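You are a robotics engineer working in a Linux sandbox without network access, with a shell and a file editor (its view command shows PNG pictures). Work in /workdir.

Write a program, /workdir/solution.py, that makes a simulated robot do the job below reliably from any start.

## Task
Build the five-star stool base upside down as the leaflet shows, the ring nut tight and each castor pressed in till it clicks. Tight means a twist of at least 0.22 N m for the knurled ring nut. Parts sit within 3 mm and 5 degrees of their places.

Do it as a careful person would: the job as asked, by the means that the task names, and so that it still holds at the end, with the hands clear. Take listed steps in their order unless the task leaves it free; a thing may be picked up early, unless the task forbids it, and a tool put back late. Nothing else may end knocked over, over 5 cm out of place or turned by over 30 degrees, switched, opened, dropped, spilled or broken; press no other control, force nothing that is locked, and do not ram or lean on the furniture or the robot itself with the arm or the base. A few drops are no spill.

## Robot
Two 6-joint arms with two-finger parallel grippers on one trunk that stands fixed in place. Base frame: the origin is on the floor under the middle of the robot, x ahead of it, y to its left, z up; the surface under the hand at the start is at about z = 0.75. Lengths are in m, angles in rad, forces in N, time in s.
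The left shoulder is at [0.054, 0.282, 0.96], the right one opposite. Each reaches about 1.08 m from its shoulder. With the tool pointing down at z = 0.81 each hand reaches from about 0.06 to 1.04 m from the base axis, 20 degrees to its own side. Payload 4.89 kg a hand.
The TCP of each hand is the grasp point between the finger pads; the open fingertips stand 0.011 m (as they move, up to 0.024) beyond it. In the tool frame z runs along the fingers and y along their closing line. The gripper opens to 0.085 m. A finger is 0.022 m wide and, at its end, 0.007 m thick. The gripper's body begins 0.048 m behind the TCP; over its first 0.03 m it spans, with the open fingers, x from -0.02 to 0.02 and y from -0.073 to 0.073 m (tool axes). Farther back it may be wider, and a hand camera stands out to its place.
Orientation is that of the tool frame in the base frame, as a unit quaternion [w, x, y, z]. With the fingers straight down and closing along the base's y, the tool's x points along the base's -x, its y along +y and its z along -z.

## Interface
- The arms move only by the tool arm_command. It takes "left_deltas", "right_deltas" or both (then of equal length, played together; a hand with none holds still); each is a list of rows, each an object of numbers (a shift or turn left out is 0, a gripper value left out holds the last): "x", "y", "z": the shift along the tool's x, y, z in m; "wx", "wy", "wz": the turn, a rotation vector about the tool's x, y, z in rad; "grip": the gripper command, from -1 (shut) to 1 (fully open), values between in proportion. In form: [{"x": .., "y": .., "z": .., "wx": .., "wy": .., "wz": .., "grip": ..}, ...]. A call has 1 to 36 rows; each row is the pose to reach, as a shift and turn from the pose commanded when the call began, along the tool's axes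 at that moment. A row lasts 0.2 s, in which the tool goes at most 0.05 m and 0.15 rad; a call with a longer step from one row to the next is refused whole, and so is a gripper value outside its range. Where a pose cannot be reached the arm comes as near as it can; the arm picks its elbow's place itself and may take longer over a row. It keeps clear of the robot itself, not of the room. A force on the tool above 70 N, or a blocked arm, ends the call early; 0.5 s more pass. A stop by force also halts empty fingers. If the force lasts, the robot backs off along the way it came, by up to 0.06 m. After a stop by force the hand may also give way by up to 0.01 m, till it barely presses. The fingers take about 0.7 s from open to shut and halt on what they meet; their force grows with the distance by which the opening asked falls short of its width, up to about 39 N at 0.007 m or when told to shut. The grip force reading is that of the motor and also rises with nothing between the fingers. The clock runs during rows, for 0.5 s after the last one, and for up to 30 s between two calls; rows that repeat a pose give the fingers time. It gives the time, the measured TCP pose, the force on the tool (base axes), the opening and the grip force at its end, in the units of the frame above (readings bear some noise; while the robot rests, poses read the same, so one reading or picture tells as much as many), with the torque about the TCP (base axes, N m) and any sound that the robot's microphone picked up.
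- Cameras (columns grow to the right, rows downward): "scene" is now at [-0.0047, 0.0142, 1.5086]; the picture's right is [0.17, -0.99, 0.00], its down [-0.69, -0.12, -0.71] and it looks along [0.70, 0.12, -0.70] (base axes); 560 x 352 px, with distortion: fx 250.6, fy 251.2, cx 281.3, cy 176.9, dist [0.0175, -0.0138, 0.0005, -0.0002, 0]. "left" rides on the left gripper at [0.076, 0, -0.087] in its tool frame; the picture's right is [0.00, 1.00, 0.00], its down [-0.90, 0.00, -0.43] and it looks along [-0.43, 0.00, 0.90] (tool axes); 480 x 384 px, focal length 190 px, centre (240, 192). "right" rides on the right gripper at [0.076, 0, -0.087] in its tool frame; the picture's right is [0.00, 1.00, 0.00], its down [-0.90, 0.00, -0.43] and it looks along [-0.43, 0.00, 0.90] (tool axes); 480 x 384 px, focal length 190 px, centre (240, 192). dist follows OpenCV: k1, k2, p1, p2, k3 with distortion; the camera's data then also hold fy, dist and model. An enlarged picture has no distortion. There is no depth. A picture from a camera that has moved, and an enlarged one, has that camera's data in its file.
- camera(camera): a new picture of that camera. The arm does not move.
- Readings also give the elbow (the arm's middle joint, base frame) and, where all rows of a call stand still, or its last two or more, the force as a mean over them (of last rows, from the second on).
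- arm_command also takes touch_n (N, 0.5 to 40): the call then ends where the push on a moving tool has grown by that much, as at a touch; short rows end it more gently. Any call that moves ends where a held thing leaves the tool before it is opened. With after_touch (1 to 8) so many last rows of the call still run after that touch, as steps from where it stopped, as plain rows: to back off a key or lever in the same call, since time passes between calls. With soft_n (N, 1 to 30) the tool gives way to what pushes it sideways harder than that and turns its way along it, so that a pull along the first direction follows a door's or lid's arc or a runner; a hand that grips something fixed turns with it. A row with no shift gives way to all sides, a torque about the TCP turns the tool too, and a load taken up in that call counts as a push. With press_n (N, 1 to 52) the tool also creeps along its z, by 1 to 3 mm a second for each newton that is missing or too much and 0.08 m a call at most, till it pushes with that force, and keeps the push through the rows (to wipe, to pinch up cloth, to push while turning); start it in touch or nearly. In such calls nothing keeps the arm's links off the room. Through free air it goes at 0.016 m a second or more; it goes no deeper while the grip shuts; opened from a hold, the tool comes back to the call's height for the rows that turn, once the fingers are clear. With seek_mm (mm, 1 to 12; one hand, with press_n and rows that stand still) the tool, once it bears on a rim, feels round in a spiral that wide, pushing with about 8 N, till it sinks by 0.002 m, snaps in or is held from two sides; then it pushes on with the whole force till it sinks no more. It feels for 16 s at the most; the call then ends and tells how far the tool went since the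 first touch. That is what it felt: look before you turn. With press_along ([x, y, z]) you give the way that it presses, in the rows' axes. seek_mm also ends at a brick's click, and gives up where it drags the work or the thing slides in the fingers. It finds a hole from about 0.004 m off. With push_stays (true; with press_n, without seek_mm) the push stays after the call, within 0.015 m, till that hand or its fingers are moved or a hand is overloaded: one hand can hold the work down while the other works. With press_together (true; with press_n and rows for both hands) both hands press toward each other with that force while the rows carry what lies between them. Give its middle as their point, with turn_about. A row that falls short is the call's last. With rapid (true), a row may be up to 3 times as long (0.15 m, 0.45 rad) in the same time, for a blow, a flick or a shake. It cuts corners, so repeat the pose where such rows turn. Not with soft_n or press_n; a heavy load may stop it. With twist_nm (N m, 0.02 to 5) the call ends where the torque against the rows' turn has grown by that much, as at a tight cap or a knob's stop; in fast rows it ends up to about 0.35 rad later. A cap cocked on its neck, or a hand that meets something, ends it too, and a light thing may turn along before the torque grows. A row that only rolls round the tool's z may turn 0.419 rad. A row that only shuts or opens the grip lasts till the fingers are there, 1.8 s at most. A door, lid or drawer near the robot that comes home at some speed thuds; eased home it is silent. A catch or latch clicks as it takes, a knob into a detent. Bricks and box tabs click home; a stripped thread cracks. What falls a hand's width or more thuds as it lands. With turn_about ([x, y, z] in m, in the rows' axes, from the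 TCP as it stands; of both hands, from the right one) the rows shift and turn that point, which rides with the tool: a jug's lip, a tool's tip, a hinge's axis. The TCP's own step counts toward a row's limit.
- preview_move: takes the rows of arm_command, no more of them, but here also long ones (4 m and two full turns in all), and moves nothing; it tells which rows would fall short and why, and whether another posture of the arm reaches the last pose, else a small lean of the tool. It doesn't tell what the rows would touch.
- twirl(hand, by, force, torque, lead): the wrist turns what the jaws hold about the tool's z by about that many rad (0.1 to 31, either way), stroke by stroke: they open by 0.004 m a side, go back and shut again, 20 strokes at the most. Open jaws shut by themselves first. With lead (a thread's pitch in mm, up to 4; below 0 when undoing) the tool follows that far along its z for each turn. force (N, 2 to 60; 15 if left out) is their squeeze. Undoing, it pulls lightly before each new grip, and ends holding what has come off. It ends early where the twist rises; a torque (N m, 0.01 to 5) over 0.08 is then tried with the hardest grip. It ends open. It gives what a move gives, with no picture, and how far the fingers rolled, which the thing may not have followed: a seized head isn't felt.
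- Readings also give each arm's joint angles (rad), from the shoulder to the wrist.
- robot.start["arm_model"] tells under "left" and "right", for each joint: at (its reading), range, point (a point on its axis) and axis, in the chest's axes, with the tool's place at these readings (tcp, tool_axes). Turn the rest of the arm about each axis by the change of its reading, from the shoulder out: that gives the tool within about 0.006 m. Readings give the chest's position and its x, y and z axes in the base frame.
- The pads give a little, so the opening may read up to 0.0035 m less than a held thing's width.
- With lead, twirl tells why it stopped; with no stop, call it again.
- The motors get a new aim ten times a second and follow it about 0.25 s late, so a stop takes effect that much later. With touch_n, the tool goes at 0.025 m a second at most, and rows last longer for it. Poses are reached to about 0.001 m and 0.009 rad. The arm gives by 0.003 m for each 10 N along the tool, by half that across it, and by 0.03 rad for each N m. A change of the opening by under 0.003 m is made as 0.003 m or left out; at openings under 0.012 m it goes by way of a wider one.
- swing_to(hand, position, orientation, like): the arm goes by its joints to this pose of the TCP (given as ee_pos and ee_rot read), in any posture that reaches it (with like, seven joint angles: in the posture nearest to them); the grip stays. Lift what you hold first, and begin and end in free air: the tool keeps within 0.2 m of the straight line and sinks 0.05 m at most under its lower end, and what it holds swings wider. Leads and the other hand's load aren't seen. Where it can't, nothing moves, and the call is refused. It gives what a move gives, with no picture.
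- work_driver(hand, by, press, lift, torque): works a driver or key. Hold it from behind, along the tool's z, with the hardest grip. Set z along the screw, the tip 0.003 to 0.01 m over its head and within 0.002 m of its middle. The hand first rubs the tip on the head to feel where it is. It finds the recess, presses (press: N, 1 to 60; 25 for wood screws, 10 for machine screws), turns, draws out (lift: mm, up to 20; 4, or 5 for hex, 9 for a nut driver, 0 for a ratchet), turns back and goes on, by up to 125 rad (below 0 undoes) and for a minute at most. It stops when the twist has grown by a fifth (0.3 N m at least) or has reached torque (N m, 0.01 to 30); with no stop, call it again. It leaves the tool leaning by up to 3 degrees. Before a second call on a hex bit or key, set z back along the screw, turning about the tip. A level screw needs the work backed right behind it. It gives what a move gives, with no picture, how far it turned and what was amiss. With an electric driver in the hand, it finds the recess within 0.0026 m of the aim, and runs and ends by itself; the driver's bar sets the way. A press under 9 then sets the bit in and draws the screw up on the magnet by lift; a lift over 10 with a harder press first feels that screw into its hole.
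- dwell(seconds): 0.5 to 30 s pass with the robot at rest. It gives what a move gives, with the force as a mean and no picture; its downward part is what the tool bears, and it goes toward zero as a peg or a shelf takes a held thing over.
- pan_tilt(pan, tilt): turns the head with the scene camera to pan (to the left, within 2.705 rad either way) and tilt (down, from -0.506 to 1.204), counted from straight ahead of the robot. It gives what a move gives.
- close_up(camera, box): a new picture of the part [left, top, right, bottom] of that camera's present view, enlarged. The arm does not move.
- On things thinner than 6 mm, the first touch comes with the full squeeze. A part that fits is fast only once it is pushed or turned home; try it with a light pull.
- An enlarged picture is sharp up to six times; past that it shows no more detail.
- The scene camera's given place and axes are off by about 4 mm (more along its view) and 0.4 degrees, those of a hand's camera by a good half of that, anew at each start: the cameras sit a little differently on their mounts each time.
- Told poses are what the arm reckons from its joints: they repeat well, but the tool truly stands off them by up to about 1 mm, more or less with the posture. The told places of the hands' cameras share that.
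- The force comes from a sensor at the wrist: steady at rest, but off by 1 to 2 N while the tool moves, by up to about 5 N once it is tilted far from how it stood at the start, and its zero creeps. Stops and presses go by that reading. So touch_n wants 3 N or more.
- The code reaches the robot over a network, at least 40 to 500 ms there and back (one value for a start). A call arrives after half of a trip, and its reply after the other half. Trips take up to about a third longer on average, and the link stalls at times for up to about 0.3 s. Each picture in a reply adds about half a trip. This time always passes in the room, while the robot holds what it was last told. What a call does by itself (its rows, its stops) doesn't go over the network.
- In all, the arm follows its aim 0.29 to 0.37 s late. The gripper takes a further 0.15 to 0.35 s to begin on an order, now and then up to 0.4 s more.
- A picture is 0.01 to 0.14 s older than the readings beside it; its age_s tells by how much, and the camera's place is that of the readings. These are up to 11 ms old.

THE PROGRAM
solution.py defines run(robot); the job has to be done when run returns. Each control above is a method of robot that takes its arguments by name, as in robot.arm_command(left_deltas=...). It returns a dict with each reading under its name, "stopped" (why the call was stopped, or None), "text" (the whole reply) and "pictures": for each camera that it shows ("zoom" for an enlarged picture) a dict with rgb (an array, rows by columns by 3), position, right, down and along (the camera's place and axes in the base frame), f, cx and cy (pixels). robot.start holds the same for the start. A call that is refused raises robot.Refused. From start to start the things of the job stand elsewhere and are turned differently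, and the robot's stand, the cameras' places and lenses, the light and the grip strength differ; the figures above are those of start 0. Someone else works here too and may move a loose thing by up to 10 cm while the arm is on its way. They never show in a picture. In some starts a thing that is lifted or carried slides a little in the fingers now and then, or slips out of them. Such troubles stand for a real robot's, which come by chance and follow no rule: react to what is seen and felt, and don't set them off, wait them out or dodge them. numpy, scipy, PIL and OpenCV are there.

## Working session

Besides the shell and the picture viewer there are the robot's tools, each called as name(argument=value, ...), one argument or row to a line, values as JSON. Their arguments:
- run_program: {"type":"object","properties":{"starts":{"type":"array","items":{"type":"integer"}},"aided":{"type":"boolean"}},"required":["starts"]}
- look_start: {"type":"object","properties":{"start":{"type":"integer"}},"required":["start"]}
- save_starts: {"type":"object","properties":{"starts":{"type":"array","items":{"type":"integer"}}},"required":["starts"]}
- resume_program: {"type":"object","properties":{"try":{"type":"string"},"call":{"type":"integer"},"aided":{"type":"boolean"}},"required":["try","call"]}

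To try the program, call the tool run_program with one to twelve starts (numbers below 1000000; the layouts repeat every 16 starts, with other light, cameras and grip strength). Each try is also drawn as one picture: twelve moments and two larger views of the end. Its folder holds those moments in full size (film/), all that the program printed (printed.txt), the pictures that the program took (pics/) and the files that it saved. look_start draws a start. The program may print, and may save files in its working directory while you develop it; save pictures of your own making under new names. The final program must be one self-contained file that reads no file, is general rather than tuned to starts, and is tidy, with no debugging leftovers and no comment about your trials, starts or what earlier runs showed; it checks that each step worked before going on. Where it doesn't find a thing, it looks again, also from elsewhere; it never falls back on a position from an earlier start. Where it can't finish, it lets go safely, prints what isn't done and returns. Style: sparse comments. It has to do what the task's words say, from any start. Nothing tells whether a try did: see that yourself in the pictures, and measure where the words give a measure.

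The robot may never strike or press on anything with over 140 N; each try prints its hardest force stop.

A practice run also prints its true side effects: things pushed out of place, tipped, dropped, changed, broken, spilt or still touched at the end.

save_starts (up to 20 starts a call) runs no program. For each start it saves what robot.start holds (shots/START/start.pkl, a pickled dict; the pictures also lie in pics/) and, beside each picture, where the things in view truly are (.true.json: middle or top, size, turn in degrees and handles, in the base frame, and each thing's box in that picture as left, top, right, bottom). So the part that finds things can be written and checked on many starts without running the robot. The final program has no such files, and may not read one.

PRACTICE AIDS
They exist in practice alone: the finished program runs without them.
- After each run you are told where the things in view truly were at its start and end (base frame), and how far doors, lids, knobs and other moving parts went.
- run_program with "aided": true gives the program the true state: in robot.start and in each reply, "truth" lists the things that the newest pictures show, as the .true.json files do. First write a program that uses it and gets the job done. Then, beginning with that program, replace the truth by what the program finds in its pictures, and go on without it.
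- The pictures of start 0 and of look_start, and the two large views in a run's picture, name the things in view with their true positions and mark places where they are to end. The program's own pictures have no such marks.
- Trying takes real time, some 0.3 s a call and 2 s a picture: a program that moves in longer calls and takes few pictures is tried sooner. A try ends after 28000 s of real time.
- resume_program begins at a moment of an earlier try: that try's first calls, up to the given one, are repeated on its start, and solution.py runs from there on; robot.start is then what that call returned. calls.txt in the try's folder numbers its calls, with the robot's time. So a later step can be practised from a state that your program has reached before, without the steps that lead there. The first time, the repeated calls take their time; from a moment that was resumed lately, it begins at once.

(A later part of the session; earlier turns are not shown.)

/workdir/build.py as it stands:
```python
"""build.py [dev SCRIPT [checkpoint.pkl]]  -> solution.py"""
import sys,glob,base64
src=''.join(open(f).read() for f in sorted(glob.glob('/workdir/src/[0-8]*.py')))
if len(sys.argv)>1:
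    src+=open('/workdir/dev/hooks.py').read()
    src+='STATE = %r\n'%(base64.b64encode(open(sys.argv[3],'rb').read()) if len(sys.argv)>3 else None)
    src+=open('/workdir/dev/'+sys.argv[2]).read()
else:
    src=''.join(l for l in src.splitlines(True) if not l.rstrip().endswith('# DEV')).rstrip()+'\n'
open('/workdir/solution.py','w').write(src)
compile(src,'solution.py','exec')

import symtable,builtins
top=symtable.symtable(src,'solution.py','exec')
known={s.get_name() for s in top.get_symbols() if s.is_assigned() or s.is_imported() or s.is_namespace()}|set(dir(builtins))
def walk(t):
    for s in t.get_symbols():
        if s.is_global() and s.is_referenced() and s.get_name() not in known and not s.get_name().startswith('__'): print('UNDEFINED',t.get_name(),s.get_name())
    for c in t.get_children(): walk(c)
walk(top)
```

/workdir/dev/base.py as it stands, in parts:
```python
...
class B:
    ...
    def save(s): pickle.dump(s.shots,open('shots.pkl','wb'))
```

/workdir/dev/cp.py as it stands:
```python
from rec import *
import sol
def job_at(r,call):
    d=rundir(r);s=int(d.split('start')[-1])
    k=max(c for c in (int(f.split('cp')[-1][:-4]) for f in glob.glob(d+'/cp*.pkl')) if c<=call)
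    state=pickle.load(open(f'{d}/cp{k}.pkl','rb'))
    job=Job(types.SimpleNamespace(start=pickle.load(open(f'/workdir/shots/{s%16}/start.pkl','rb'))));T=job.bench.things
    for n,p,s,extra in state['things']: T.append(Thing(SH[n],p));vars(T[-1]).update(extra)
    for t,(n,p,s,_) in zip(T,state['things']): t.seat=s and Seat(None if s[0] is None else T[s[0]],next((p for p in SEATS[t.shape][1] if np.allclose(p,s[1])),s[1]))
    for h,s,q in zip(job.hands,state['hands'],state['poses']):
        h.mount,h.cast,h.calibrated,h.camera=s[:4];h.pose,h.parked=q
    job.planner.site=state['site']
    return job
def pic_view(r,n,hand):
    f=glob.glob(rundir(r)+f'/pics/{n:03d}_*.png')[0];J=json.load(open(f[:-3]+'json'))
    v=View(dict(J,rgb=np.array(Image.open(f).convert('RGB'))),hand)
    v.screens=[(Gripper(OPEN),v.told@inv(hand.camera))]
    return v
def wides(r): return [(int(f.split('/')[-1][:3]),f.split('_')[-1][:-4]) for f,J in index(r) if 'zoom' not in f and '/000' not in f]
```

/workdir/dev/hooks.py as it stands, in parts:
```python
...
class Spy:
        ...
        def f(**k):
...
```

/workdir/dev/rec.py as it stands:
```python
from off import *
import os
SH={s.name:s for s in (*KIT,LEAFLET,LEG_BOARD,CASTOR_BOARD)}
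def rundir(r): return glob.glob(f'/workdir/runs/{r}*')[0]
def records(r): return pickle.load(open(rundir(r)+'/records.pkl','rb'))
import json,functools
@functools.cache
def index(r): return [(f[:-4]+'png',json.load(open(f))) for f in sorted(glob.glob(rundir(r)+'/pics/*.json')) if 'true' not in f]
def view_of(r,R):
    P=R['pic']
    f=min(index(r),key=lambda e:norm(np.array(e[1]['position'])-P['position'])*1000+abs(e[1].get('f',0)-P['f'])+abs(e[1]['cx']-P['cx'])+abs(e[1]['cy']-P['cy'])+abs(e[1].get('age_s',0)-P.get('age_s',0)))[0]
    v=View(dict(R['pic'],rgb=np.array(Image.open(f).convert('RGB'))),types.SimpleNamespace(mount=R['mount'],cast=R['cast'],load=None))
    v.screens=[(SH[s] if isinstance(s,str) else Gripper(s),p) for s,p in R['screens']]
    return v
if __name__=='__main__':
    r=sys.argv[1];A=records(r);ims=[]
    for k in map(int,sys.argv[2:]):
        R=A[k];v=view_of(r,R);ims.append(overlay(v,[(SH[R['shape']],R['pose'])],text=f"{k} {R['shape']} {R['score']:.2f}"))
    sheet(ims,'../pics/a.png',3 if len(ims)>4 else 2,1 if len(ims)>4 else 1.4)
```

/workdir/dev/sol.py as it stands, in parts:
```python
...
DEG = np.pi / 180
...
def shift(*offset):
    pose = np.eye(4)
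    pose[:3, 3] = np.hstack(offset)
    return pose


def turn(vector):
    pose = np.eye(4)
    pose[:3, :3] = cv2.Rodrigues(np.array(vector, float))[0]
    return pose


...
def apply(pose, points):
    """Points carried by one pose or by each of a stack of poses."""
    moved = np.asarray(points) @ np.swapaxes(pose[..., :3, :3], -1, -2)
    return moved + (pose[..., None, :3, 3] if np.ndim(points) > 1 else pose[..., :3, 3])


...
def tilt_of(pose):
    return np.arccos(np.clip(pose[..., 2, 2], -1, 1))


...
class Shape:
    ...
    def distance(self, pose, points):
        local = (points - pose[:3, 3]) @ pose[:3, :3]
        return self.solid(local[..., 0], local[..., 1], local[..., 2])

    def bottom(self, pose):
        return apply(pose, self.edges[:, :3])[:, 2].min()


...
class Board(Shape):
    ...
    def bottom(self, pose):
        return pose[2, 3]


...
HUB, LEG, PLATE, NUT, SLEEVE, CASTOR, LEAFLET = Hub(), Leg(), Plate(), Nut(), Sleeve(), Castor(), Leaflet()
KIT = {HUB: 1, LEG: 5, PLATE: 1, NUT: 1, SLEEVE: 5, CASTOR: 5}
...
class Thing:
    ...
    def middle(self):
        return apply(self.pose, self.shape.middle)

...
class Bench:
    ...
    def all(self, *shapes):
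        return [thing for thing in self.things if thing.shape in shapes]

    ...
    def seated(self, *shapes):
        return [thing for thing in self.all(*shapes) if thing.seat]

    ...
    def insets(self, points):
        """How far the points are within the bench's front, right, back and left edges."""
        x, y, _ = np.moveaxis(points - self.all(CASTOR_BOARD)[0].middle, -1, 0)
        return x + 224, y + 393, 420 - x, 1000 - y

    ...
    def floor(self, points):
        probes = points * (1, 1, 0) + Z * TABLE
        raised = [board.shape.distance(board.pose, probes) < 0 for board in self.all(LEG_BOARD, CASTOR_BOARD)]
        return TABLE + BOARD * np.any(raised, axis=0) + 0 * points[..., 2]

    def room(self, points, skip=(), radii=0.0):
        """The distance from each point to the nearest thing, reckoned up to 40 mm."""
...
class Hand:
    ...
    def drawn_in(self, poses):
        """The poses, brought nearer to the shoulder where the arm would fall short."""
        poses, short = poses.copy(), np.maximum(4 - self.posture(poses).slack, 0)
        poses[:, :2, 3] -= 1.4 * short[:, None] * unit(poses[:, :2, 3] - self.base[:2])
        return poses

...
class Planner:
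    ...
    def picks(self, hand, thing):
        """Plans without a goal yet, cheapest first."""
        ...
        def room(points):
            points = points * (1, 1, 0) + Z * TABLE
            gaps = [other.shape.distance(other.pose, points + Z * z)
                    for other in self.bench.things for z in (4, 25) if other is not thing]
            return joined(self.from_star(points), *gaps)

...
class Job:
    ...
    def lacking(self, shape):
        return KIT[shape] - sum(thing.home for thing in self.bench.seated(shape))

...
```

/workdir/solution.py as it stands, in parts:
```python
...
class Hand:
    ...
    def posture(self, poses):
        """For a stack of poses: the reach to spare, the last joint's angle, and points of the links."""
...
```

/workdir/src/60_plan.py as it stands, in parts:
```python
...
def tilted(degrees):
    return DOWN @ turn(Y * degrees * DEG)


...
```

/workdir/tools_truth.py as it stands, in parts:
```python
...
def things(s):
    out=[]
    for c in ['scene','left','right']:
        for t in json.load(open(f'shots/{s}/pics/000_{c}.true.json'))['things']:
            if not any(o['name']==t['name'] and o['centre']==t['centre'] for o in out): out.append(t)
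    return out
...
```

```bash
cd /workdir/dev && nproc && cat > mc.py <<'E'
from cp import *
import multiprocessing as mp
sol.log=lambda *a:None
def drop(job,shape,rng,box):
    b=job.bench
    while True:
        m=np.array([rng.uniform(*box[0]),rng.uniform(*box[1]),0])
        rest=shape.rests[rng.choice([0,1,2,3] if shape is CASTOR else [0,1,1,1,1,-1])]
        pose=turn(Z*rng.uniform(0,7))@rest@shift(-shape.middle)
        pose=shift(m[0],m[1],b.floor(m)-shape.bottom(pose))@pose
        H=apply(pose,shape.edges[:,:3])
        pose=shift(Z*-(H[:,2]-b.floor(H)).min())@pose;H=apply(pose,shape.edges[:,:3])
        if np.ptp(b.floor(H))==0 and b.room(H+Z*2).min()>0.5 and min(map(np.min,b.insets(H)))>5 and all(shape.distance(pose,o.hull).min()>0 for o in b.all(*KIT)):
            return Thing(shape,pose)
def state(r,shape,n):
    d=rundir(r)
    for c in sorted(int(f.split('cp')[-1][:-4]) for f in glob.glob(d+'/cp*.pkl')):
        job=job_at(r,c)
        if job.lacking(shape)==n and not job.lacking(NUT) and (shape is SLEEVE or not job.lacking(SLEEVE)): return job
def can(job,t): return any(job.planner.picks(h,t) for h in job.hands)
def one(a):
    r,name=a;shape=SH[name];rng=np.random.default_rng(int(r[-3:]));job=state(r,shape,2);B=job.bench;P=job.planner;P.due=shape;out=[]
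    hub=B.seated(HUB)[0];p=hub.pose
    for k in range(60):
        t=drop(job,shape,rng,((540,1040),(-350,p[1,3]+260)));B.things.append(t)
        ok=can(job,t);g=tu=ok;free=True
        if not ok:
            P.girth=.85;g=can(job,t);P.girth=1
            keep=B.things;B.things=[x for x in keep if not x.seat];free=can(job,t);B.things=keep
            keep=B.things;B.things=[x for x in keep if x.seat or x is t or x.shape not in KIT];tu=can(job,t);B.things=keep
        out.append((ok,g,tu,free,*t.middle[:2],min(o.shape.distance(o.pose,t.hull).min() for o in B.seated(*KIT)),norm((t.middle-hub.middle)[:2]),tilt_of(t.pose)/DEG));B.things.remove(t)
    return out
if __name__=='__main__':
  for name in sys.argv[1:]:
    A=np.array(sum(mp.Pool(2).map(one,[(f'049_start{s}',name) for s in (109,110,111,112,113,114,115,117,118,119)]),[]),float)
    print(name,len(A),'ok, girth, no neighbours, no star',A[:,:4].mean(axis=0))
    np.save(f'/tmp/mc_{name}.npy',A)
    bad=A[A[:,2]==0];print(bad[np.argsort(bad[:,4])][::max(1,len(bad)//28)].round().astype(int).tolist())
E
time python3 mc.py castor sleeve
```

```text
2
castor 600 ok, girth, no neighbours, no star [0.96 0.96 0.97 0.98]
[[0, 0, 0, 0, 784, -344, 396, 678, 90], [0, 0, 0, 1, 808, 285, 3, 96, 73], [0, 0, 0, 1, 828, 473, 7, 174, 108], [0, 0, 0, 0, 838, -349, 413, 691, 90], [0, 0, 0, 0, 904, -339, 420, 695, 90], [0, 0, 0, 1, 982, 159, 4, 257, 73], [0, 0, 0, 1, 983, 66, 19, 275, 90], [0, 0, 0, 1, 986, 70, 20, 277, 90], [0, 0, 0, 1, 989, 102, 5, 276, 90], [0, 0, 0, 1, 1003, 88, 54, 288, 108], [0, 0, 0, 0, 1013, -188, 315, 594, 73], [0, 0, 0, 1, 1013, -45, 139, 397, 108], [0, 0, 0, 1, 1015, 246, 17, 282, 73], [0, 0, 0, 1, 1018, 227, 23, 296, 108], [0, 0, 0, 0, 1019, -279, 312, 586, 90], [0, 1, 0, 1, 1028, 256, 89, 342, 108], [0, 0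, 0, 0, 1033, 28, 167, 366, 90], [0, 0, 0, 0, 1036, 38, 109, 331, 90], [0, 0, 0, 0, 1039, 31, 159, 359, 90], [0, 0, 0, 0, 1040, -45, 161, 406, 90]]
sleeve 600 ok, girth, no neighbours, no star [0.92 0.92 0.95 0.94]
[[0, 0, 0, 1, 605, 166, 7, 117, 80], [0, 0, 0, 0, 609, -95, 90, 239, 80], [0, 0, 0, 1, 631, 111, 8, 90, 80], [0, 0, 0, 1, 712, 44, 1, 86, 80], [0, 0, 0, 1, 744, 353, 4, 134, 80], [0, 0, 0, 1, 770, 184, 2, 75, 80], [0, 0, 0, 1, 779, 156, 9, 86, 80], [0, 0, 0, 0, 784, -184, 199, 417, 80], [0, 0, 0, 1, 794, -35, 3, 181, 80], [0, 0, 0, 1, 803, 213, 9, 85, 80], [0, 0, 0, 1, 812, 353, 6, 150, 80], [0, 0, 0, 0, 897, 103, 79, 286, 80], [0, 0, 0, 1, 903, 196, 2, 178, 0], [0, 0, 0, 0, 925, -287, 287, 506, 80], [0, 0, 0, 1, 943, 251, 6, 207, 80], [0, 0, 0, 1, 945, 177, 14, 213, 80], [0, 0, 0, 0, 956, -88, 261, 479, 80], [0, 0, 0, 0, 957, -169, 332, 552, 80], [0, 0, 0, 0, 967, -221, 205, 426, 80], [0, 0, 0, 0, 1010, -115, 181, 408, 80], [0, 0, 0, 0, 1018, 460, 178, 381, 80], [0, 0, 0, 0, 1024, -142, 249, 477, 80], [0, 0, 0, 0, 1032, 54, 114, 335, 80], [0, 0, 0, 0, 1033, 28, 177, 366, 80], [0, 0, 0, 0, 1033, -336, 418, 636, 80], [0, 0, 0, 1, 1036, 38, 117, 331, 80], [0, 0, 0, 0, 1039, -165, 372, 587, 80], [0, 1, 0, 1, 1039, 31, 170, 359, 80], [0, 0, 0, 0, 1040, -45, 195, 406, 80]]
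real	0m24.500s
user	0m38.210s
sys	0m1.109s
```

```bash
cd /workdir && cp src_bak_050/60_plan.py src/60_plan.py && diff -r src src_bak_050; python3 build.py && wc solution.py && awk 'length>120' solution.py | wc -l; grep -n -E "DEV|log\(|note\(|checkpoint|pickle|open\(" solution.py; python3 -m pyflakes solution.py 2>&1 | head; cd dev && cat > t127.py <<'E'
from cp import *
job=job_at('050_start127',507);h=job.right
p=np.array([shift(991,-124,z)@tilted(15) for z in (790,850,900,950,1000)])
print(h.posture(p).slack,h.posture(h.drawn_in(p)).slack,h.drawn_in(p)[:,:3,3])
E
python3 t127.py
```

```text
diff -r src/50_arm.py src_bak_050/50_arm.py
55c55
<         self.stopped = reply.get('stopped') or any('out of reach' in remark for remark in reply)
---
>         self.stopped = reply.get('stopped')
92,97d91
< 
<     def drawn_in(self, poses):
<         """The poses, brought nearer to the shoulder where the arm would fall short."""
<         poses, short = poses.copy(), np.maximum(4 - self.posture(poses).slack, 0)
<         poses[:, :2, 3] -= 1.4 * short[:, None] * unit(poses[:, :2, 3] - self.base[:2])
<         return poses
diff -r src/70_job.py src_bak_050/70_job.py
65d64
<             path = hand.drawn_in(path)
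140,141c139,140
<     def inspect(self, hand, thing, spread=FREE, **options):
<         return self.measure(thing, hand.look(around(thing.middle, thing.shape.radius + 12)), spread, **options)
---
>     def inspect(self, hand, thing, spread=FREE):
>         return self.measure(thing, hand.look(around(thing.middle, thing.shape.radius + 12)), spread)
454c453
<         require(score > 0.45 and all(self.inspect(hand, leg, FLAT, doubt=5) for leg in self.bench.seated(LEG)),
---
>         require(score > 0.45 and all(self.inspect(hand, leg, FLAT) for leg in self.bench.seated(LEG)),
535c534
<         for attempt in range(8):
---
>         for attempt in range(6):
 1923 11507 93016 solution.py
0
187:        key = (*np.round(unit(offset) * 6).astype(int), round(2 * np.log(norm(offset))))
456:        soft = np.log(cv2.GaussianBlur(self.rgb, (0, 0), 1.0) + 6)
497:        blur = 1.4 ** round(np.log(max(blur, 1)) / np.log(1.4))
python3.13: No module named pyflakes
[-118.69 -126.31 -135.5  -147.21 -161.33] [53.78 55.03 56.25 57.33 57.92] [[ 827.31 -176.04  790.  ]
 [ 817.14 -179.28  850.  ]
 [ 804.87 -183.18  900.  ]
 [ 789.26 -188.14  950.  ]
 [ 770.42 -194.13 1000.  ]]
```

```bash
cd /workdir && sed -i 's/-= 1.4 \* short/-= 1.2 * short/' src/50_arm.py && python3 build.py && cp solution.py final_051.py && python3 -c "import solution" && df -h /workdir | tail -1
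```

```text
/dev/vda        252G  4.1G   78G   5% /
```

run_program(
  starts=[130,131,133,134,135,136,137,138,139,140,141,142],
)

```text
start 130: the program ran to its end; ended at 1209 s after 636 calls; force stops 0; side effects: none; picture: runs/051_start130/film.png
truly, at the start (base frame, m): slotted hub middle [0.727, 0.112, 0.783], turned -71.0 degrees; aluminium leg middle [0.607, 0.474, 0.777], turned -90.0 degrees; nylon sleeve middle [0.77, -0.122, 0.771], turned -25.0 degrees; aluminium leg middle [0.663, 0.474, 0.777], turned -90.0 degrees; nylon sleeve middle [0.608, -0.181, 0.771], turned 158.0 degrees; aluminium leg middle [0.719, 0.474, 0.777], turned -90.0 degrees; nylon sleeve middle [0.738, -0.186, 0.771], turned 117.0 degrees; aluminium leg middle [0.775, 0.474, 0.777], turned -90.0 degrees; nylon sleeve middle [0.982, -0.142, 0.762], turned 117.0 degrees; aluminium leg middle [0.831, 0.474, 0.777], turned -90.0 degrees; nylon sleeve middle [0.805, -0.021, 0.762], turned -22.0 degrees; retaining plate middle [0.922, 0.52, 0.767], turned -90.0 degrees; push-in castor middle [0.628, -0.287, 0.783], turned -26.0 degrees; push-in castor middle [0.636, -0.112, 0.783], turned 69.0 degrees; push-in castor middle [0.718, -0.267, 0.784], turned 172.0 degrees; push-in castor middle [0.82, -0.213, 0.803], turned -90.0 degrees
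truly, at the end (base frame, m): slotted hub middle [0.72, 0.132, 0.783], turned -57.0 degrees; aluminium leg middle [0.624, 0.205, 0.768], turned 141.0 degrees; aluminium leg middle [0.76, 0.241, 0.768], turned 68.0 degrees; nylon sleeve middle [0.787, 0.311, 0.776], turned -171.0 degrees; aluminium leg middle [0.747, 0.014, 0.768], turned -75.0 degrees; nylon sleeve middle [0.553, 0.024, 0.776], turned 123.0 degrees; aluminium leg middle [0.836, 0.124, 0.768], turned -3.0 degrees; aluminium leg middle [0.616, 0.065, 0.768], turned -147.0 degrees; nylon sleeve middle [0.566, 0.253, 0.776], turned -7.0 degrees; retaining plate middle [0.716, 0.13, 0.794], turned -124.0 degrees; push-in castor middle [0.539, 0.016, 0.81], turned -147.0 degrees; push-in castor middle [0.927, 0.119, 0.81], turned -1.0 degrees; push-in castor middle [0.793, 0.326, 0.81], turned 68.0 degrees; push-in castor middle [0.771, -0.074, 0.81], turned -75.0 degrees; push-in castor middle [0.553, 0.263, 0.81], turned 143.0 degrees; knurled ring nut middle [0.717, 0.13, 0.809], turned -174.0 degrees
Trying again: the fingers missed a sleeve.
Trying again: a castor slipped out of the fingers.
The base is built.

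start 131: the program ran to its end; ended at 1335 s after 626 calls; force stops 0; side effects: none; picture: runs/051_start131/film.png
truly, at the start (base frame, m): slotted hub middle [0.78, 0.237, 0.783], turned -13.0 degrees; aluminium leg middle [0.607, 0.574, 0.777], turned -90.0 degrees; nylon sleeve middle [0.683, -0.083, 0.772], turned 76.0 degrees; aluminium leg middle [0.663, 0.574, 0.777], turned -90.0 degrees; nylon sleeve middle [0.755, -0.104, 0.771], turned 113.0 degrees; aluminium leg middle [0.719, 0.574, 0.777], turned -90.0 degrees; nylon sleeve middle [0.683, -0.129, 0.771], turned -125.0 degrees; aluminium leg middle [0.775, 0.574, 0.777], turned -90.0 degrees; nylon sleeve middle [0.797, -0.049, 0.771], turned -14.0 degrees; aluminium leg middle [0.831, 0.574, 0.777], turned -90.0 degrees; nylon sleeve middle [0.918, -0.07, 0.771], turned 61.0 degrees; retaining plate middle [0.922, 0.62, 0.767], turned -90.0 degrees; push-in castor middle [0.599, -0.202, 0.783], turned 0.0 degrees; push-in castor middle [0.618, -0.112, 0.783], turned 12.0 degrees; push-in castor middle [0.702, -0.189, 0.783], turned 85.0 degrees; push-in castor middle [0.847, -0.108, 0.783], turned 69.0 degrees
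truly, at the end (base frame, m): slotted hub middle [0.733, 0.231, 0.783], turned 15.0 degrees; aluminium leg middle [0.634, 0.162, 0.768], turned -147.0 degrees; nylon sleeve middle [0.929, 0.218, 0.776], turned 27.0 degrees; aluminium leg middle [0.765, 0.112, 0.768], turned -74.0 degrees; nylon sleeve middle [0.803, 0.41, 0.776], turned 150.0 degrees; aluminium leg middle [0.853, 0.222, 0.768], turned -3.0 degrees; nylon sleeve middle [0.571, 0.121, 0.776], turned -108.0 degrees; aluminium leg middle [0.776, 0.339, 0.768], turned 69.0 degrees; nylon sleeve middle [0.582, 0.348, 0.776], turned 22.0 degrees; aluminium leg middle [0.641, 0.301, 0.768], turned 142.0 degrees; nylon sleeve middle [0.786, 0.039, 0.776], turned 76.0 degrees; retaining plate middle [0.733, 0.227, 0.794], turned -100.0 degrees; push-in castor middle [0.79, 0.024, 0.81], turned -74.0 degrees; push-in castor middle [0.569, 0.358, 0.81], turned 142.0 degrees; push-in castor middle [0.558, 0.112, 0.81], turned -146.0 degrees; push-in castor middle [0.808, 0.424, 0.81], turned 69.0 degrees
Trying again: a leg slipped out of the fingers.
The base is built.

start 133: the program ran to its end; ended at 1198 s after 620 calls; force stops 0; side effects: none; picture: runs/051_start133/film.png
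truly, at the start (base frame, m): slotted hub middle [0.797, 0.175, 0.783], turned -60.0 degrees; aluminium leg middle [0.62, 0.446, 0.777], turned -88.0 degrees; nylon sleeve middle [0.762, -0.221, 0.771], turned -83.0 degrees; aluminium leg middle [0.676, 0.448, 0.777], turned -88.0 degrees; nylon sleeve middle [0.71, -0.11, 0.771], turned 2.0 degrees; aluminium leg middle [0.732, 0.451, 0.777], turned -88.0 degrees; nylon sleeve middle [0.746, -0.137, 0.771], turned -90.0 degrees; aluminium leg middle [0.788, 0.453, 0.777], turned -88.0 degrees; nylon sleeve middle [0.842, 0.013, 0.762], turned -88.0 degrees; aluminium leg middle [0.844, 0.456, 0.777], turned -88.0 degrees; nylon sleeve middle [0.848, -0.116, 0.771], turned -81.0 degrees; retaining plate middle [0.933, 0.505, 0.767], turned -88.0 degrees; push-in castor middle [0.654, -0.222, 0.783], turned -131.0 degrees; push-in castor middle [0.595, -0.185, 0.783], turned -41.0 degrees; push-in castor middle [0.661, -0.349, 0.777], turned -130.0 degrees; push-in castor middle [0.82, -0.213, 0.803], turned -90.0 degrees
truly, at the end (base frame, m): slotted hub middle [0.715, 0.121, 0.783], turned -57.0 degrees; aluminium leg middle [0.619, 0.195, 0.768], turned 141.0 degrees; nylon sleeve middle [0.548, 0.013, 0.776], turned -70.0 degrees; aluminium leg middle [0.755, 0.23, 0.768], turned 68.0 degrees; nylon sleeve middle [0.783, 0.3, 0.776], turned 25.0 degrees; aluminium leg middle [0.611, 0.054, 0.768], turned -147.0 degrees; nylon sleeve middle [0.907, 0.107, 0.776], turned -77.0 degrees; aluminium leg middle [0.742, 0.003, 0.768], turned -75.0 degrees; nylon sleeve middle [0.56, 0.243, 0.776], turned -85.0 degrees; aluminium leg middle [0.831, 0.112, 0.768], turned -3.0 degrees; nylon sleeve middle [0.761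, -0.07, 0.776], turned -78.0 degrees; retaining plate middle [0.711, 0.119, 0.794], turned -123.0 degrees; push-in castor middle [0.548, 0.252, 0.81], turned 141.0 degrees; push-in castor middle [0.789, 0.314, 0.81], turned 69.0 degrees; push-in castor middle [0.922, 0.107, 0.81], turned -2.0 degrees; push-in castor middle [0.765, -0.085, 0.81], turned -75.0 degrees
Trying again: a castor shifted in the fingers.
The base is built.

start 134: the program ran to its end; ended at 1303 s after 572 calls; force stops 0; side effects: none; picture: runs/051_start134/film.png
truly, at the start (base frame, m): slotted hub middle [0.774, 0.265, 0.783], turned 127.0 degrees; aluminium leg middle [0.627, 0.544, 0.777], turned -86.0 degrees; nylon sleeve middle [0.629, -0.051, 0.771], turned -111.0 degrees; aluminium leg middle [0.683, 0.548, 0.777], turned -86.0 degrees; nylon sleeve middle [0.594, -0.137, 0.771], turned -3.0 degrees; aluminium leg middle [0.739, 0.552, 0.777], turned -86.0 degrees; nylon sleeve middle [0.758, -0.118, 0.771], turned 51.0 degrees; aluminium leg middle [0.795, 0.556, 0.777], turned -86.0 degrees; nylon sleeve middle [0.983, -0.009, 0.762], turned 146.0 degrees; aluminium leg middle [0.851, 0.559, 0.777], turned -86.0 degrees; nylon sleeve middle [0.951, -0.109, 0.759], turned -151.0 degrees; retaining plate middle [0.938, 0.611, 0.767], turned -86.0 degrees; push-in castor middle [0.607, -0.198, 0.803], turned -86.0 degrees; push-in castor middle [0.672, -0.121, 0.803], turned -86.0 degrees; push-in castor middle [0.738, -0.199, 0.783], turned 33.0 degrees; push-in castor middle [0.812, -0.111, 0.803], turned -86.0 degrees
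truly, at the end (base frame, m): slotted hub middle [0.717, 0.221, 0.783], turned 87.0 degrees; aluminium leg middle [0.753, 0.105, 0.768], turned -75.0 degrees; nylon sleeve middle [0.79, 0.403, 0.776], turned -71.0 degrees; aluminium leg middle [0.629, 0.295, 0.768], turned 141.0 degrees; nylon sleeve middle [0.916, 0.213, 0.776], turned 25.0 degrees; aluminium leg middle [0.763, 0.332, 0.768], turned 70.0 degrees; nylon sleeve middle [0.57, 0.343, 0.776], turned 79.0 degrees; aluminium leg middle [0.841, 0.216, 0.768], turned -2.0 degrees; nylon sleeve middle [0.558, 0.114, 0.776], turned 151.0 degrees; aluminium leg middle [0.621, 0.155, 0.768], turned -147.0 degrees; nylon sleeve middle [0.773, 0.033, 0.776], turned -160.0 degrees; retaining plate middle [0.721, 0.22, 0.794], turned -96.0 degrees; push-in castor middle [0.558, 0.353, 0.81], turned 141.0 degrees; push-in castor middle [0.795, 0.418, 0.81], turned 69.0 degrees; push-in castor middle [0.932, 0.212, 0.81], turned -2.0 degrees; push-in castor middle [0.777, 0.017, 0.81], turned -75.0 degrees
The base is built.

start 135: the program ran to its end; ended at 1333 s after 638 calls; force stops 0; side effects: none; picture: runs/051_start135/film.png
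truly, at the start (base frame, m): slotted hub middle [0.837, 0.177, 0.783], turned 84.0 degrees; aluminium leg middle [0.607, 0.524, 0.777], turned -90.0 degrees; nylon sleeve middle [0.618, -0.113, 0.771], turned 58.0 degrees; aluminium leg middle [0.663, 0.524, 0.777], turned -90.0 degrees; nylon sleeve middle [0.552, -0.094, 0.759], turned -95.0 degrees; aluminium leg middle [0.719, 0.524, 0.777], turned -90.0 degrees; nylon sleeve middle [0.652, -0.049, 0.762], turned -91.0 degrees; aluminium leg middle [0.775, 0.524, 0.777], turned -90.0 degrees; nylon sleeve middle [0.798, -0.088, 0.771], turned -45.0 degrees; aluminium leg middle [0.831, 0.524, 0.777], turned -90.0 degrees; nylon sleeve middle [0.894, -0.141, 0.771], turned 5.0 degrees; retaining plate middle [0.922, 0.57, 0.767], turned -90.0 degrees; push-in castor middle [0.654, -0.202, 0.783], turned -27.0 degrees; push-in castor middle [0.741, -0.162, 0.783], turned -15.0 degrees; push-in castor middle [0.794, -0.24, 0.783], turned 7.0 degrees; push-in castor middle [0.968, -0.177, 0.774], turned 125.0 degrees
truly, at the end (base frame, m): slotted hub middle [0.726, 0.179, 0.783], turned 86.0 degrees; aluminium leg middle [0.638, 0.254, 0.768], turned 141.0 degrees; aluminium leg middle [0.774, 0.289, 0.768], turned 68.0 degrees; aluminium leg middle [0.76, 0.063, 0.768], turned -75.0 degrees; nylon sleeve middle [0.579, 0.302, 0.776], turned -53.0 degrees; aluminium leg middle [0.849, 0.171, 0.768], turned -4.0 degrees; nylon sleeve middle [0.925, 0.166, 0.776], turned -30.0 degrees; aluminium leg middle [0.629, 0.114, 0.768], turned -147.0 degrees; nylon sleeve middle [0.78, -0.01, 0.776], turned 20.0 degrees; retaining plate middle [0.729, 0.179, 0.794], turned -119.0 degrees; push-in castor middle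 [0.566, 0.312, 0.81], turned 142.0 degrees; push-in castor middle [0.552, 0.065, 0.81], turned -147.0 degrees; push-in castor middle [0.808, 0.374, 0.81], turned 68.0 degrees; push-in castor middle [0.94, 0.165, 0.81], turned -4.0 degrees; push-in castor middle [0.783, -0.025, 0.81], turned -76.0 degrees; knurled ring nut middle [0.73, 0.179, 0.809], turned -73.0 degrees
The base is built.

start 136: the program ran to its end; ended at 1268 s after 709 calls; force stops 0; side effects: none; picture: runs/051_start136/film.png
truly, at the start (base frame, m): slotted hub middle [0.76, 0.262, 0.783], turned 96.0 degrees; aluminium leg middle [0.632, 0.628, 0.777], turned -90.0 degrees; nylon sleeve middle [0.554, 0.023, 0.76], turned -105.0 degrees; aluminium leg middle [0.688, 0.628, 0.777], turned -90.0 degrees; nylon sleeve middle [0.649, 0.052, 0.762], turned 20.0 degrees; aluminium leg middle [0.744, 0.628, 0.777], turned -90.0 degrees; nylon sleeve middle [0.722, 0.0, 0.771], turned -82.0 degrees; aluminium leg middle [0.8, 0.629, 0.777], turned -90.0 degrees; nylon sleeve middle [0.85, 0.099, 0.762], turned -14.0 degrees; aluminium leg middle [0.856, 0.629, 0.777], turned -90.0 degrees; nylon sleeve middle [0.89, 0.03, 0.771], turned 171.0 degrees; retaining plate middle [1.011, 0.683, 0.765], turned 100.0 degrees; push-in castor middle [0.549, -0.072, 0.778], turned -11.0 degrees; push-in castor middle [0.639, -0.043, 0.783], turned 8.0 degrees; push-in castor middle [0.723, -0.139, 0.783], turned 25.0 degrees; push-in castor middle [0.819, -0.063, 0.803], turned -90.0 degrees
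truly, at the end (base frame, m): slotted hub middle [0.728, 0.281, 0.783], turned 85.0 degrees; aluminium leg middle [0.64, 0.357, 0.768], turned 140.0 degrees; nylon sleeve middle [0.78, 0.091, 0.776], turned -99.0 degrees; aluminium leg middle [0.777, 0.391, 0.768], turned 68.0 degrees; nylon sleeve middle [0.927, 0.267, 0.776], turned 43.0 degrees; aluminium leg middle [0.851, 0.272, 0.768], turned -4.0 degrees; nylon sleeve middle [0.582, 0.406, 0.776], turned -42.0 degrees; aluminium leg middle [0.761, 0.165, 0.768], turned -76.0 degrees; nylon sleeve middle [0.805, 0.461, 0.776], turned 6.0 degrees; aluminium leg middle [0.631, 0.217, 0.768], turned -148.0 degrees; nylon sleeve middle [0.567, 0.177, 0.776], turned 157.0 degrees; retaining plate middle [0.732, 0.28, 0.794], turned 70.0 degrees; push-in castor middle [0.943, 0.266, 0.81], turned -3.0 degrees; push-in castor middle [0.784, 0.076, 0.81], turned -75.0 degrees; push-in castor middle [0.554, 0.169, 0.81], turned -148.0 degrees; push-in castor middle [0.811, 0.476, 0.81], turned 68.0 degrees
Trying again: the base was not found.
The base is built.

start 137: the program ran to its end; ended at 1215 s after 578 calls; force stops 0; side effects: none; picture: runs/051_start137/film.png
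truly, at the start (base frame, m): slotted hub middle [0.759, 0.28, 0.783], turned -71.0 degrees; aluminium leg middle [0.599, 0.576, 0.777], turned -91.0 degrees; nylon sleeve middle [0.568, -0.227, 0.762], turned 180.0 degrees; aluminium leg middle [0.655, 0.574, 0.777], turned -91.0 degrees; nylon sleeve middle [0.764, -0.092, 0.771], turned 123.0 degrees; aluminium leg middle [0.711, 0.573, 0.777], turned -91.0 degrees; nylon sleeve middle [0.707, -0.024, 0.771], turned -139.0 degrees; aluminium leg middle [0.767, 0.572, 0.777], turned -91.0 degrees; nylon sleeve middle [0.794, 0.103, 0.762], turned -21.0 degrees; aluminium leg middle [0.823, 0.57, 0.777], turned -91.0 degrees; nylon sleeve middle [0.821, -0.017, 0.771], turned 165.0 degrees; retaining plate middle [0.979, 0.609, 0.765], turned -75.0 degrees; push-in castor middle [0.636, -0.188, 0.783], turned 55.0 degrees; push-in castor middle [0.712, -0.127, 0.783], turned -57.0 degrees; push-in castor middle [0.809, -0.202, 0.783], turned -67.0 degrees; push-in castor middle [0.82, -0.113, 0.803], turned -90.0 degrees
truly, at the end (base frame, m): slotted hub middle [0.744, 0.248, 0.783], turned -78.0 degrees; aluminium leg middle [0.624, 0.223, 0.768], turned -168.0 degrees; aluminium leg middle [0.681, 0.351, 0.768], turned 120.0 degrees; nylon sleeve middle [0.55, 0.207, 0.776], turned 134.0 degrees; aluminium leg middle [0.821, 0.336, 0.768], turned 48.0 degrees; nylon sleeve middle [0.872, 0.392, 0.776], turned -109.0 degrees; aluminium leg middle [0.85, 0.199, 0.768], turned -24.0 degrees; nylon sleeve middle [0.643, 0.417, 0.776], turned 3.0 degrees; aluminium leg middle [0.728, 0.129, 0.768], turned -96.0 degrees; nylon sleeve middle [0.721, 0.054, 0.776], turned 159.0 degrees; retaining plate middle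 [0.74, 0.248, 0.794], turned -101.0 degrees; push-in castor middle [0.535, 0.204, 0.81], turned -167.0 degrees; push-in castor middle [0.882, 0.405, 0.81], turned 50.0 degrees; push-in castor middle [0.635, 0.43, 0.81], turned 119.0 degrees; push-in castor middle [0.719, 0.038, 0.81], turned -96.0 degrees; push-in castor middle [0.933, 0.161, 0.81], turned -24.0 degrees
The base is built.

start 138: the program ran to its end; ended at 1164 s after 598 calls; force stops 0; side effects: none; picture: runs/051_start138/film.png
truly, at the start (base frame, m): slotted hub middle [0.744, 0.226, 0.783], turned -132.0 degrees; aluminium leg middle [0.61, 0.553, 0.777], turned -88.0 degrees; nylon sleeve middle [0.587, -0.039, 0.771], turned 32.0 degrees; aluminium leg middle [0.666, 0.554, 0.777], turned -88.0 degrees; nylon sleeve middle [0.684, -0.01, 0.771], turned -143.0 degrees; aluminium leg middle [0.722, 0.556, 0.777], turned -88.0 degrees; nylon sleeve middle [0.728, -0.112, 0.771], turned -81.0 degrees; aluminium leg middle [0.778, 0.557, 0.777], turned -88.0 degrees; nylon sleeve middle [0.838, 0.074, 0.762], turned 136.0 degrees; aluminium leg middle [0.834, 0.559, 0.777], turned -88.0 degrees; nylon sleeve middle [0.859, -0.068, 0.771], turned 54.0 degrees; retaining plate middle [0.924, 0.607, 0.767], turned -88.0 degrees; push-in castor middle [0.574, -0.241, 0.777], turned 131.0 degrees; push-in castor middle [0.618, -0.118, 0.783], turned 52.0 degrees; push-in castor middle [0.741, -0.199, 0.783], turned -7.0 degrees; push-in castor middle [1.001, -0.118, 0.774], turned 81.0 degrees
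truly, at the end (base frame, m): slotted hub middle [0.733, 0.22, 0.783], turned -128.0 degrees; aluminium leg middle [0.636, 0.296, 0.768], turned 141.0 degrees; nylon sleeve middle [0.925, 0.214, 0.776], turned 60.0 degrees; aluminium leg middle [0.771, 0.334, 0.768], turned 69.0 degrees; nylon sleeve middle [0.567, 0.114, 0.776], turned -146.0 degrees; aluminium leg middle [0.762, 0.108, 0.768], turned -74.0 degrees; nylon sleeve middle [0.577, 0.343, 0.776], turned -38.0 degrees; aluminium leg middle [0.849, 0.217, 0.768], turned -2.0 degrees; nylon sleeve middle [0.798, 0.405, 0.776], turned 161.0 degrees; aluminium leg middle [0.631, 0.156, 0.768], turned -147.0 degrees; nylon sleeve middle [0.783, 0.035, 0.776], turned 52.0 degrees; retaining plate middle [0.729, 0.222, 0.794], turned -116.0 degrees; push-in castor middle [0.787, 0.02, 0.81], turned -75.0 degrees; push-in castor middle [0.554, 0.106, 0.81], turned -147.0 degrees; push-in castor middle [0.941, 0.214, 0.81], turned -2.0 degrees; push-in castor middle [0.565, 0.353, 0.81], turned 141.0 degrees
The base is built.

start 139: the program ran to its end; ended at 1167 s after 559 calls; force stops 0; side effects: none; picture: runs/051_start139/film.png
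truly, at the start (base frame, m): slotted hub middle [0.744, 0.207, 0.783], turned 170.0 degrees; aluminium leg middle [0.62, 0.579, 0.777], turned -91.0 degrees; nylon sleeve middle [0.585, -0.029, 0.771], turned 6.0 degrees; aluminium leg middle [0.676, 0.577, 0.777], turned -91.0 degrees; nylon sleeve middle [0.619, -0.145, 0.771], turned -136.0 degrees; aluminium leg middle [0.732, 0.576, 0.777], turned -91.0 degrees; nylon sleeve middle [0.736, -0.071, 0.771], turned 117.0 degrees; aluminium leg middle [0.788, 0.575, 0.777], turned -91.0 degrees; nylon sleeve middle [0.788, -0.054, 0.771], turned 113.0 degrees; aluminium leg middle [0.844, 0.573, 0.777], turned -91.0 degrees; nylon sleeve middle [0.952, 0.014, 0.762], turned -166.0 degrees; retaining plate middle [0.936, 0.616, 0.767], turned -91.0 degrees; push-in castor middle [0.603, -0.237, 0.781], turned 59.0 degrees; push-in castor middle [0.68, -0.113, 0.803], turned -90.0 degrees; push-in castor middle [0.68, -0.185, 0.783], turned 88.0 degrees; push-in castor middle [0.82, -0.113, 0.803], turned -90.0 degrees
truly, at the end (base frame, m): slotted hub middle [0.733, 0.228, 0.783], turned 159.0 degrees; aluminium leg middle [0.766, 0.117, 0.768], turned -74.0 degrees; nylon sleeve middle [0.803, 0.414, 0.776], turned 39.0 degrees; aluminium leg middle [0.642, 0.306, 0.768], turned 141.0 degrees; aluminium leg middle [0.776, 0.343, 0.768], turned 69.0 degrees; nylon sleeve middle [0.583, 0.353, 0.776], turned 156.0 degrees; aluminium leg middle [0.854, 0.227, 0.768], turned -2.0 degrees; nylon sleeve middle [0.572, 0.124, 0.776], turned 117.0 degrees; aluminium leg middle [0.635, 0.166, 0.768], turned -146.0 degrees; nylon sleeve middle [0.787, 0.045, 0.776], turned -164.0 degrees; retaining plate middle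 [0.735, 0.231, 0.794], turned -116.0 degrees; push-in castor middle [0.571, 0.364, 0.81], turned 141.0 degrees; push-in castor middle [0.808, 0.429, 0.81], turned 73.0 degrees; push-in castor middle [0.559, 0.115, 0.81], turned -146.0 degrees; push-in castor middle [0.792, 0.029, 0.81], turned -74.0 degrees; push-in castor middle [0.945, 0.223, 0.81], turned -2.0 degrees
The base is built.

start 140: the program ran to its end; ended at 1288 s after 608 calls; force stops 1, the hardest at 70 N; side effects: none; picture: runs/051_start140/film.png
truly, at the start (base frame, m): slotted hub middle [0.79, 0.138, 0.783], turned -25.0 degrees; aluminium leg middle [0.608, 0.475, 0.777], turned -90.0 degrees; nylon sleeve middle [0.607, -0.183, 0.771], turned -74.0 degrees; aluminium leg middle [0.664, 0.475, 0.777], turned -90.0 degrees; nylon sleeve middle [0.773, -0.073, 0.76], turned 157.0 degrees; aluminium leg middle [0.72, 0.476, 0.777], turned -90.0 degrees; nylon sleeve middle [0.567, -0.106, 0.762], turned -33.0 degrees; aluminium leg middle [0.776, 0.476, 0.777], turned -90.0 degrees; nylon sleeve middle [0.988, -0.115, 0.762], turned -104.0 degrees; aluminium leg middle [0.832, 0.476, 0.777], turned -90.0 degrees; nylon sleeve middle [0.836, -0.118, 0.771], turned 50.0 degrees; retaining plate middle [0.922, 0.522, 0.767], turned -90.0 degrees; push-in castor middle [0.565, -0.301, 0.782], turned -22.0 degrees; push-in castor middle [0.751, -0.213, 0.783], turned -169.0 degrees; push-in castor middle [0.754, -0.307, 0.783], turned 12.0 degrees; push-in castor middle [0.82, -0.213, 0.803], turned -90.0 degrees
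truly, at the end (base frame, m): slotted hub middle [0.725, 0.135, 0.783], turned -56.0 degrees; aluminium leg middle [0.628, 0.207, 0.768], turned 141.0 degrees; aluminium leg middle [0.763, 0.244, 0.768], turned 69.0 degrees; nylon sleeve middle [0.79, 0.315, 0.776], turned 129.0 degrees; aluminium leg middle [0.841, 0.127, 0.768], turned -2.0 degrees; aluminium leg middle [0.753, 0.018, 0.768], turned -75.0 degrees; nylon sleeve middle [0.917, 0.124, 0.776], turned -97.0 degrees; aluminium leg middle [0.622, 0.066, 0.768], turned -147.0 degrees; nylon sleeve middle [0.773, -0.055, 0.776], turned 46.0 degrees; retaining plate middle [0.722, 0.133, 0.794], turned -121.0 degrees; push-in castor middle [0.557, 0.264, 0.81], turned 141.0 degrees; push-in castor middle [0.545, 0.016, 0.81], turned -146.0 degrees; push-in castor middle [0.795, 0.33, 0.81], turned 70.0 degrees; push-in castor middle [0.777, -0.071, 0.81], turned -74.0 degrees; push-in castor middle [0.932, 0.124, 0.81], turned -2.0 degrees; knurled ring nut middle [0.721, 0.132, 0.809], turned -127.0 degrees
The base is built.

start 141: the program ran to its end; ended at 1083 s after 589 calls; force stops 0; side effects: none; picture: runs/051_start141/film.png
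truly, at the start (base frame, m): slotted hub middle [0.73, 0.259, 0.783], turned -146.0 degrees; aluminium leg middle [0.625, 0.561, 0.777], turned -90.0 degrees; nylon sleeve middle [0.552, -0.095, 0.76], turned 55.0 degrees; aluminium leg middle [0.681, 0.561, 0.777], turned -90.0 degrees; nylon sleeve middle [0.662, 0.012, 0.76], turned 148.0 degrees; aluminium leg middle [0.737, 0.562, 0.777], turned -90.0 degrees; nylon sleeve middle [0.615, -0.073, 0.771], turned 90.0 degrees; aluminium leg middle [0.793, 0.562, 0.777], turned -90.0 degrees; nylon sleeve middle [0.786, -0.045, 0.771], turned 60.0 degrees; aluminium leg middle [0.849, 0.562, 0.777], turned -90.0 degrees; nylon sleeve middle [0.944, 0.013, 0.762], turned -159.0 degrees; retaining plate middle [0.94, 0.608, 0.767], turned -90.0 degrees; push-in castor middle [0.562, -0.197, 0.78], turned 170.0 degrees; push-in castor middle [0.681, -0.14, 0.789], turned 71.0 degrees; push-in castor middle [0.664, -0.264, 0.774], turned 127.0 degrees; push-in castor middle [0.801, -0.151, 0.783], turned 159.0 degrees
truly, at the end (base frame, m): slotted hub middle [0.741, 0.22, 0.783], turned -129.0 degrees; aluminium leg middle [0.645, 0.297, 0.768], turned 142.0 degrees; aluminium leg middle [0.78, 0.335, 0.768], turned 70.0 degrees; nylon sleeve middle [0.792, 0.035, 0.776], turned 106.0 degrees; aluminium leg middle [0.771, 0.108, 0.768], turned -74.0 degrees; nylon sleeve middle [0.806, 0.406, 0.776], turned 130.0 degrees; aluminium leg middle [0.857, 0.218, 0.768], turned -2.0 degrees; nylon sleeve middle [0.585, 0.343, 0.776], turned 82.0 degrees; aluminium leg middle [0.639, 0.157, 0.768], turned -146.0 degrees; nylon sleeve middle [0.933, 0.215, 0.776], turned -152.0 degrees; retaining plate middle [0.738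, 0.223, 0.794], turned -119.0 degrees; push-in castor middle [0.949, 0.214, 0.81], turned -3.0 degrees; push-in castor middle [0.563, 0.106, 0.81], turned -147.0 degrees; push-in castor middle [0.573, 0.353, 0.81], turned 142.0 degrees; push-in castor middle [0.811, 0.421, 0.81], turned 70.0 degrees; push-in castor middle [0.796, 0.02, 0.81], turned -74.0 degrees
The base is built.

start 142: the program ran to its end; ended at 1151 s after 593 calls; force stops 0; side effects: none; picture: runs/051_start142/film.png
truly, at the start (base frame, m): slotted hub middle [0.835, 0.383, 0.783], turned 99.0 degrees; aluminium leg middle [0.611, 0.681, 0.777], turned -91.0 degrees; nylon sleeve middle [0.777, 0.021, 0.771], turned 62.0 degrees; aluminium leg middle [0.667, 0.68, 0.777], turned -91.0 degrees; nylon sleeve middle [0.705, 0.035, 0.771], turned 23.0 degrees; aluminium leg middle [0.723, 0.679, 0.777], turned -91.0 degrees; nylon sleeve middle [0.763, 0.082, 0.771], turned 11.0 degrees; aluminium leg middle [0.779, 0.678, 0.777], turned -91.0 degrees; nylon sleeve middle [0.865, 0.192, 0.762], turned -33.0 degrees; aluminium leg middle [0.835, 0.677, 0.777], turned -91.0 degrees; nylon sleeve middle [0.821, 0.123, 0.762], turned 151.0 degrees; retaining plate middle [0.927, 0.721, 0.767], turned -91.0 degrees; push-in castor middle [0.613, -0.108, 0.783], turned 27.0 degrees; push-in castor middle [0.615, -0.017, 0.783], turned 30.0 degrees; push-in castor middle [0.75, -0.085, 0.803], turned -90.0 degrees; push-in castor middle [0.852, -0.025, 0.783], turned -81.0 degrees
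truly, at the end (base frame, m): slotted hub middle [0.723, 0.331, 0.783], turned 86.0 degrees; aluminium leg middle [0.769, 0.443, 0.768], turned 70.0 degrees; nylon sleeve middle [0.573, 0.45, 0.776], turned 101.0 degrees; aluminium leg middle [0.846, 0.326, 0.768], turned -2.0 degrees; nylon sleeve middle [0.566, 0.221, 0.776], turned 45.0 degrees; aluminium leg middle [0.628, 0.264, 0.768], turned -145.0 degrees; nylon sleeve middle [0.922, 0.324, 0.776], turned 22.0 degrees; aluminium leg middle [0.761, 0.216, 0.768], turned -73.0 degrees; nylon sleeve middle [0.989, 0.1, 0.76], turned -35.0 degrees; aluminium leg middle [0.634, 0.404, 0.768], turned 143.0 degrees; nylon sleeve middle [0.794, 0.514, 0.776], turned 177.0 degrees; retaining plate middle [0.727, 0.329, 0.794], turned -125.0 degrees; push-in castor middle [0.613, -0.108, 0.783], turned 27.0 degrees; push-in castor middle [0.615, -0.017, 0.783], turned 30.0 degrees; push-in castor middle [0.75, -0.085, 0.803], turned -90.0 degrees; push-in castor middle [0.852, -0.025, 0.783], turned -81.0 degrees
Trying again: a castor is not where it was.
Trying again: a leg slipped out of the fingers.
Trying again: a sleeve shifted in the fingers.
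Trying again: no way to take a sleeve.
Trying again: no way to take a sleeve.
Trying again: no way to take a sleeve.
Trying again: no way to take a sleeve.
Trying again: no way to take a sleeve.
Trying again: no way to take a sleeve.
Trying again: no way to take a sleeve.
Trying again: no way to take a sleeve.
Not done: fitting 1 x sleeve, fitting 5 x castor
```

```bash
cd /workdir && cp -r runs/051_start142 runs/051_start140 runs/051_start136 keep/ && ls runs/051_start142 && ls runs/051_start142/pics | wc -l && grep -v -E "^[0-9]+ [0-9.]+ s (arm_command|close_up|camera)$" runs/051_start140/calls.txt | head
```

```text
calls.txt
film
film.png
pics
printed.txt
solution.py
512
```

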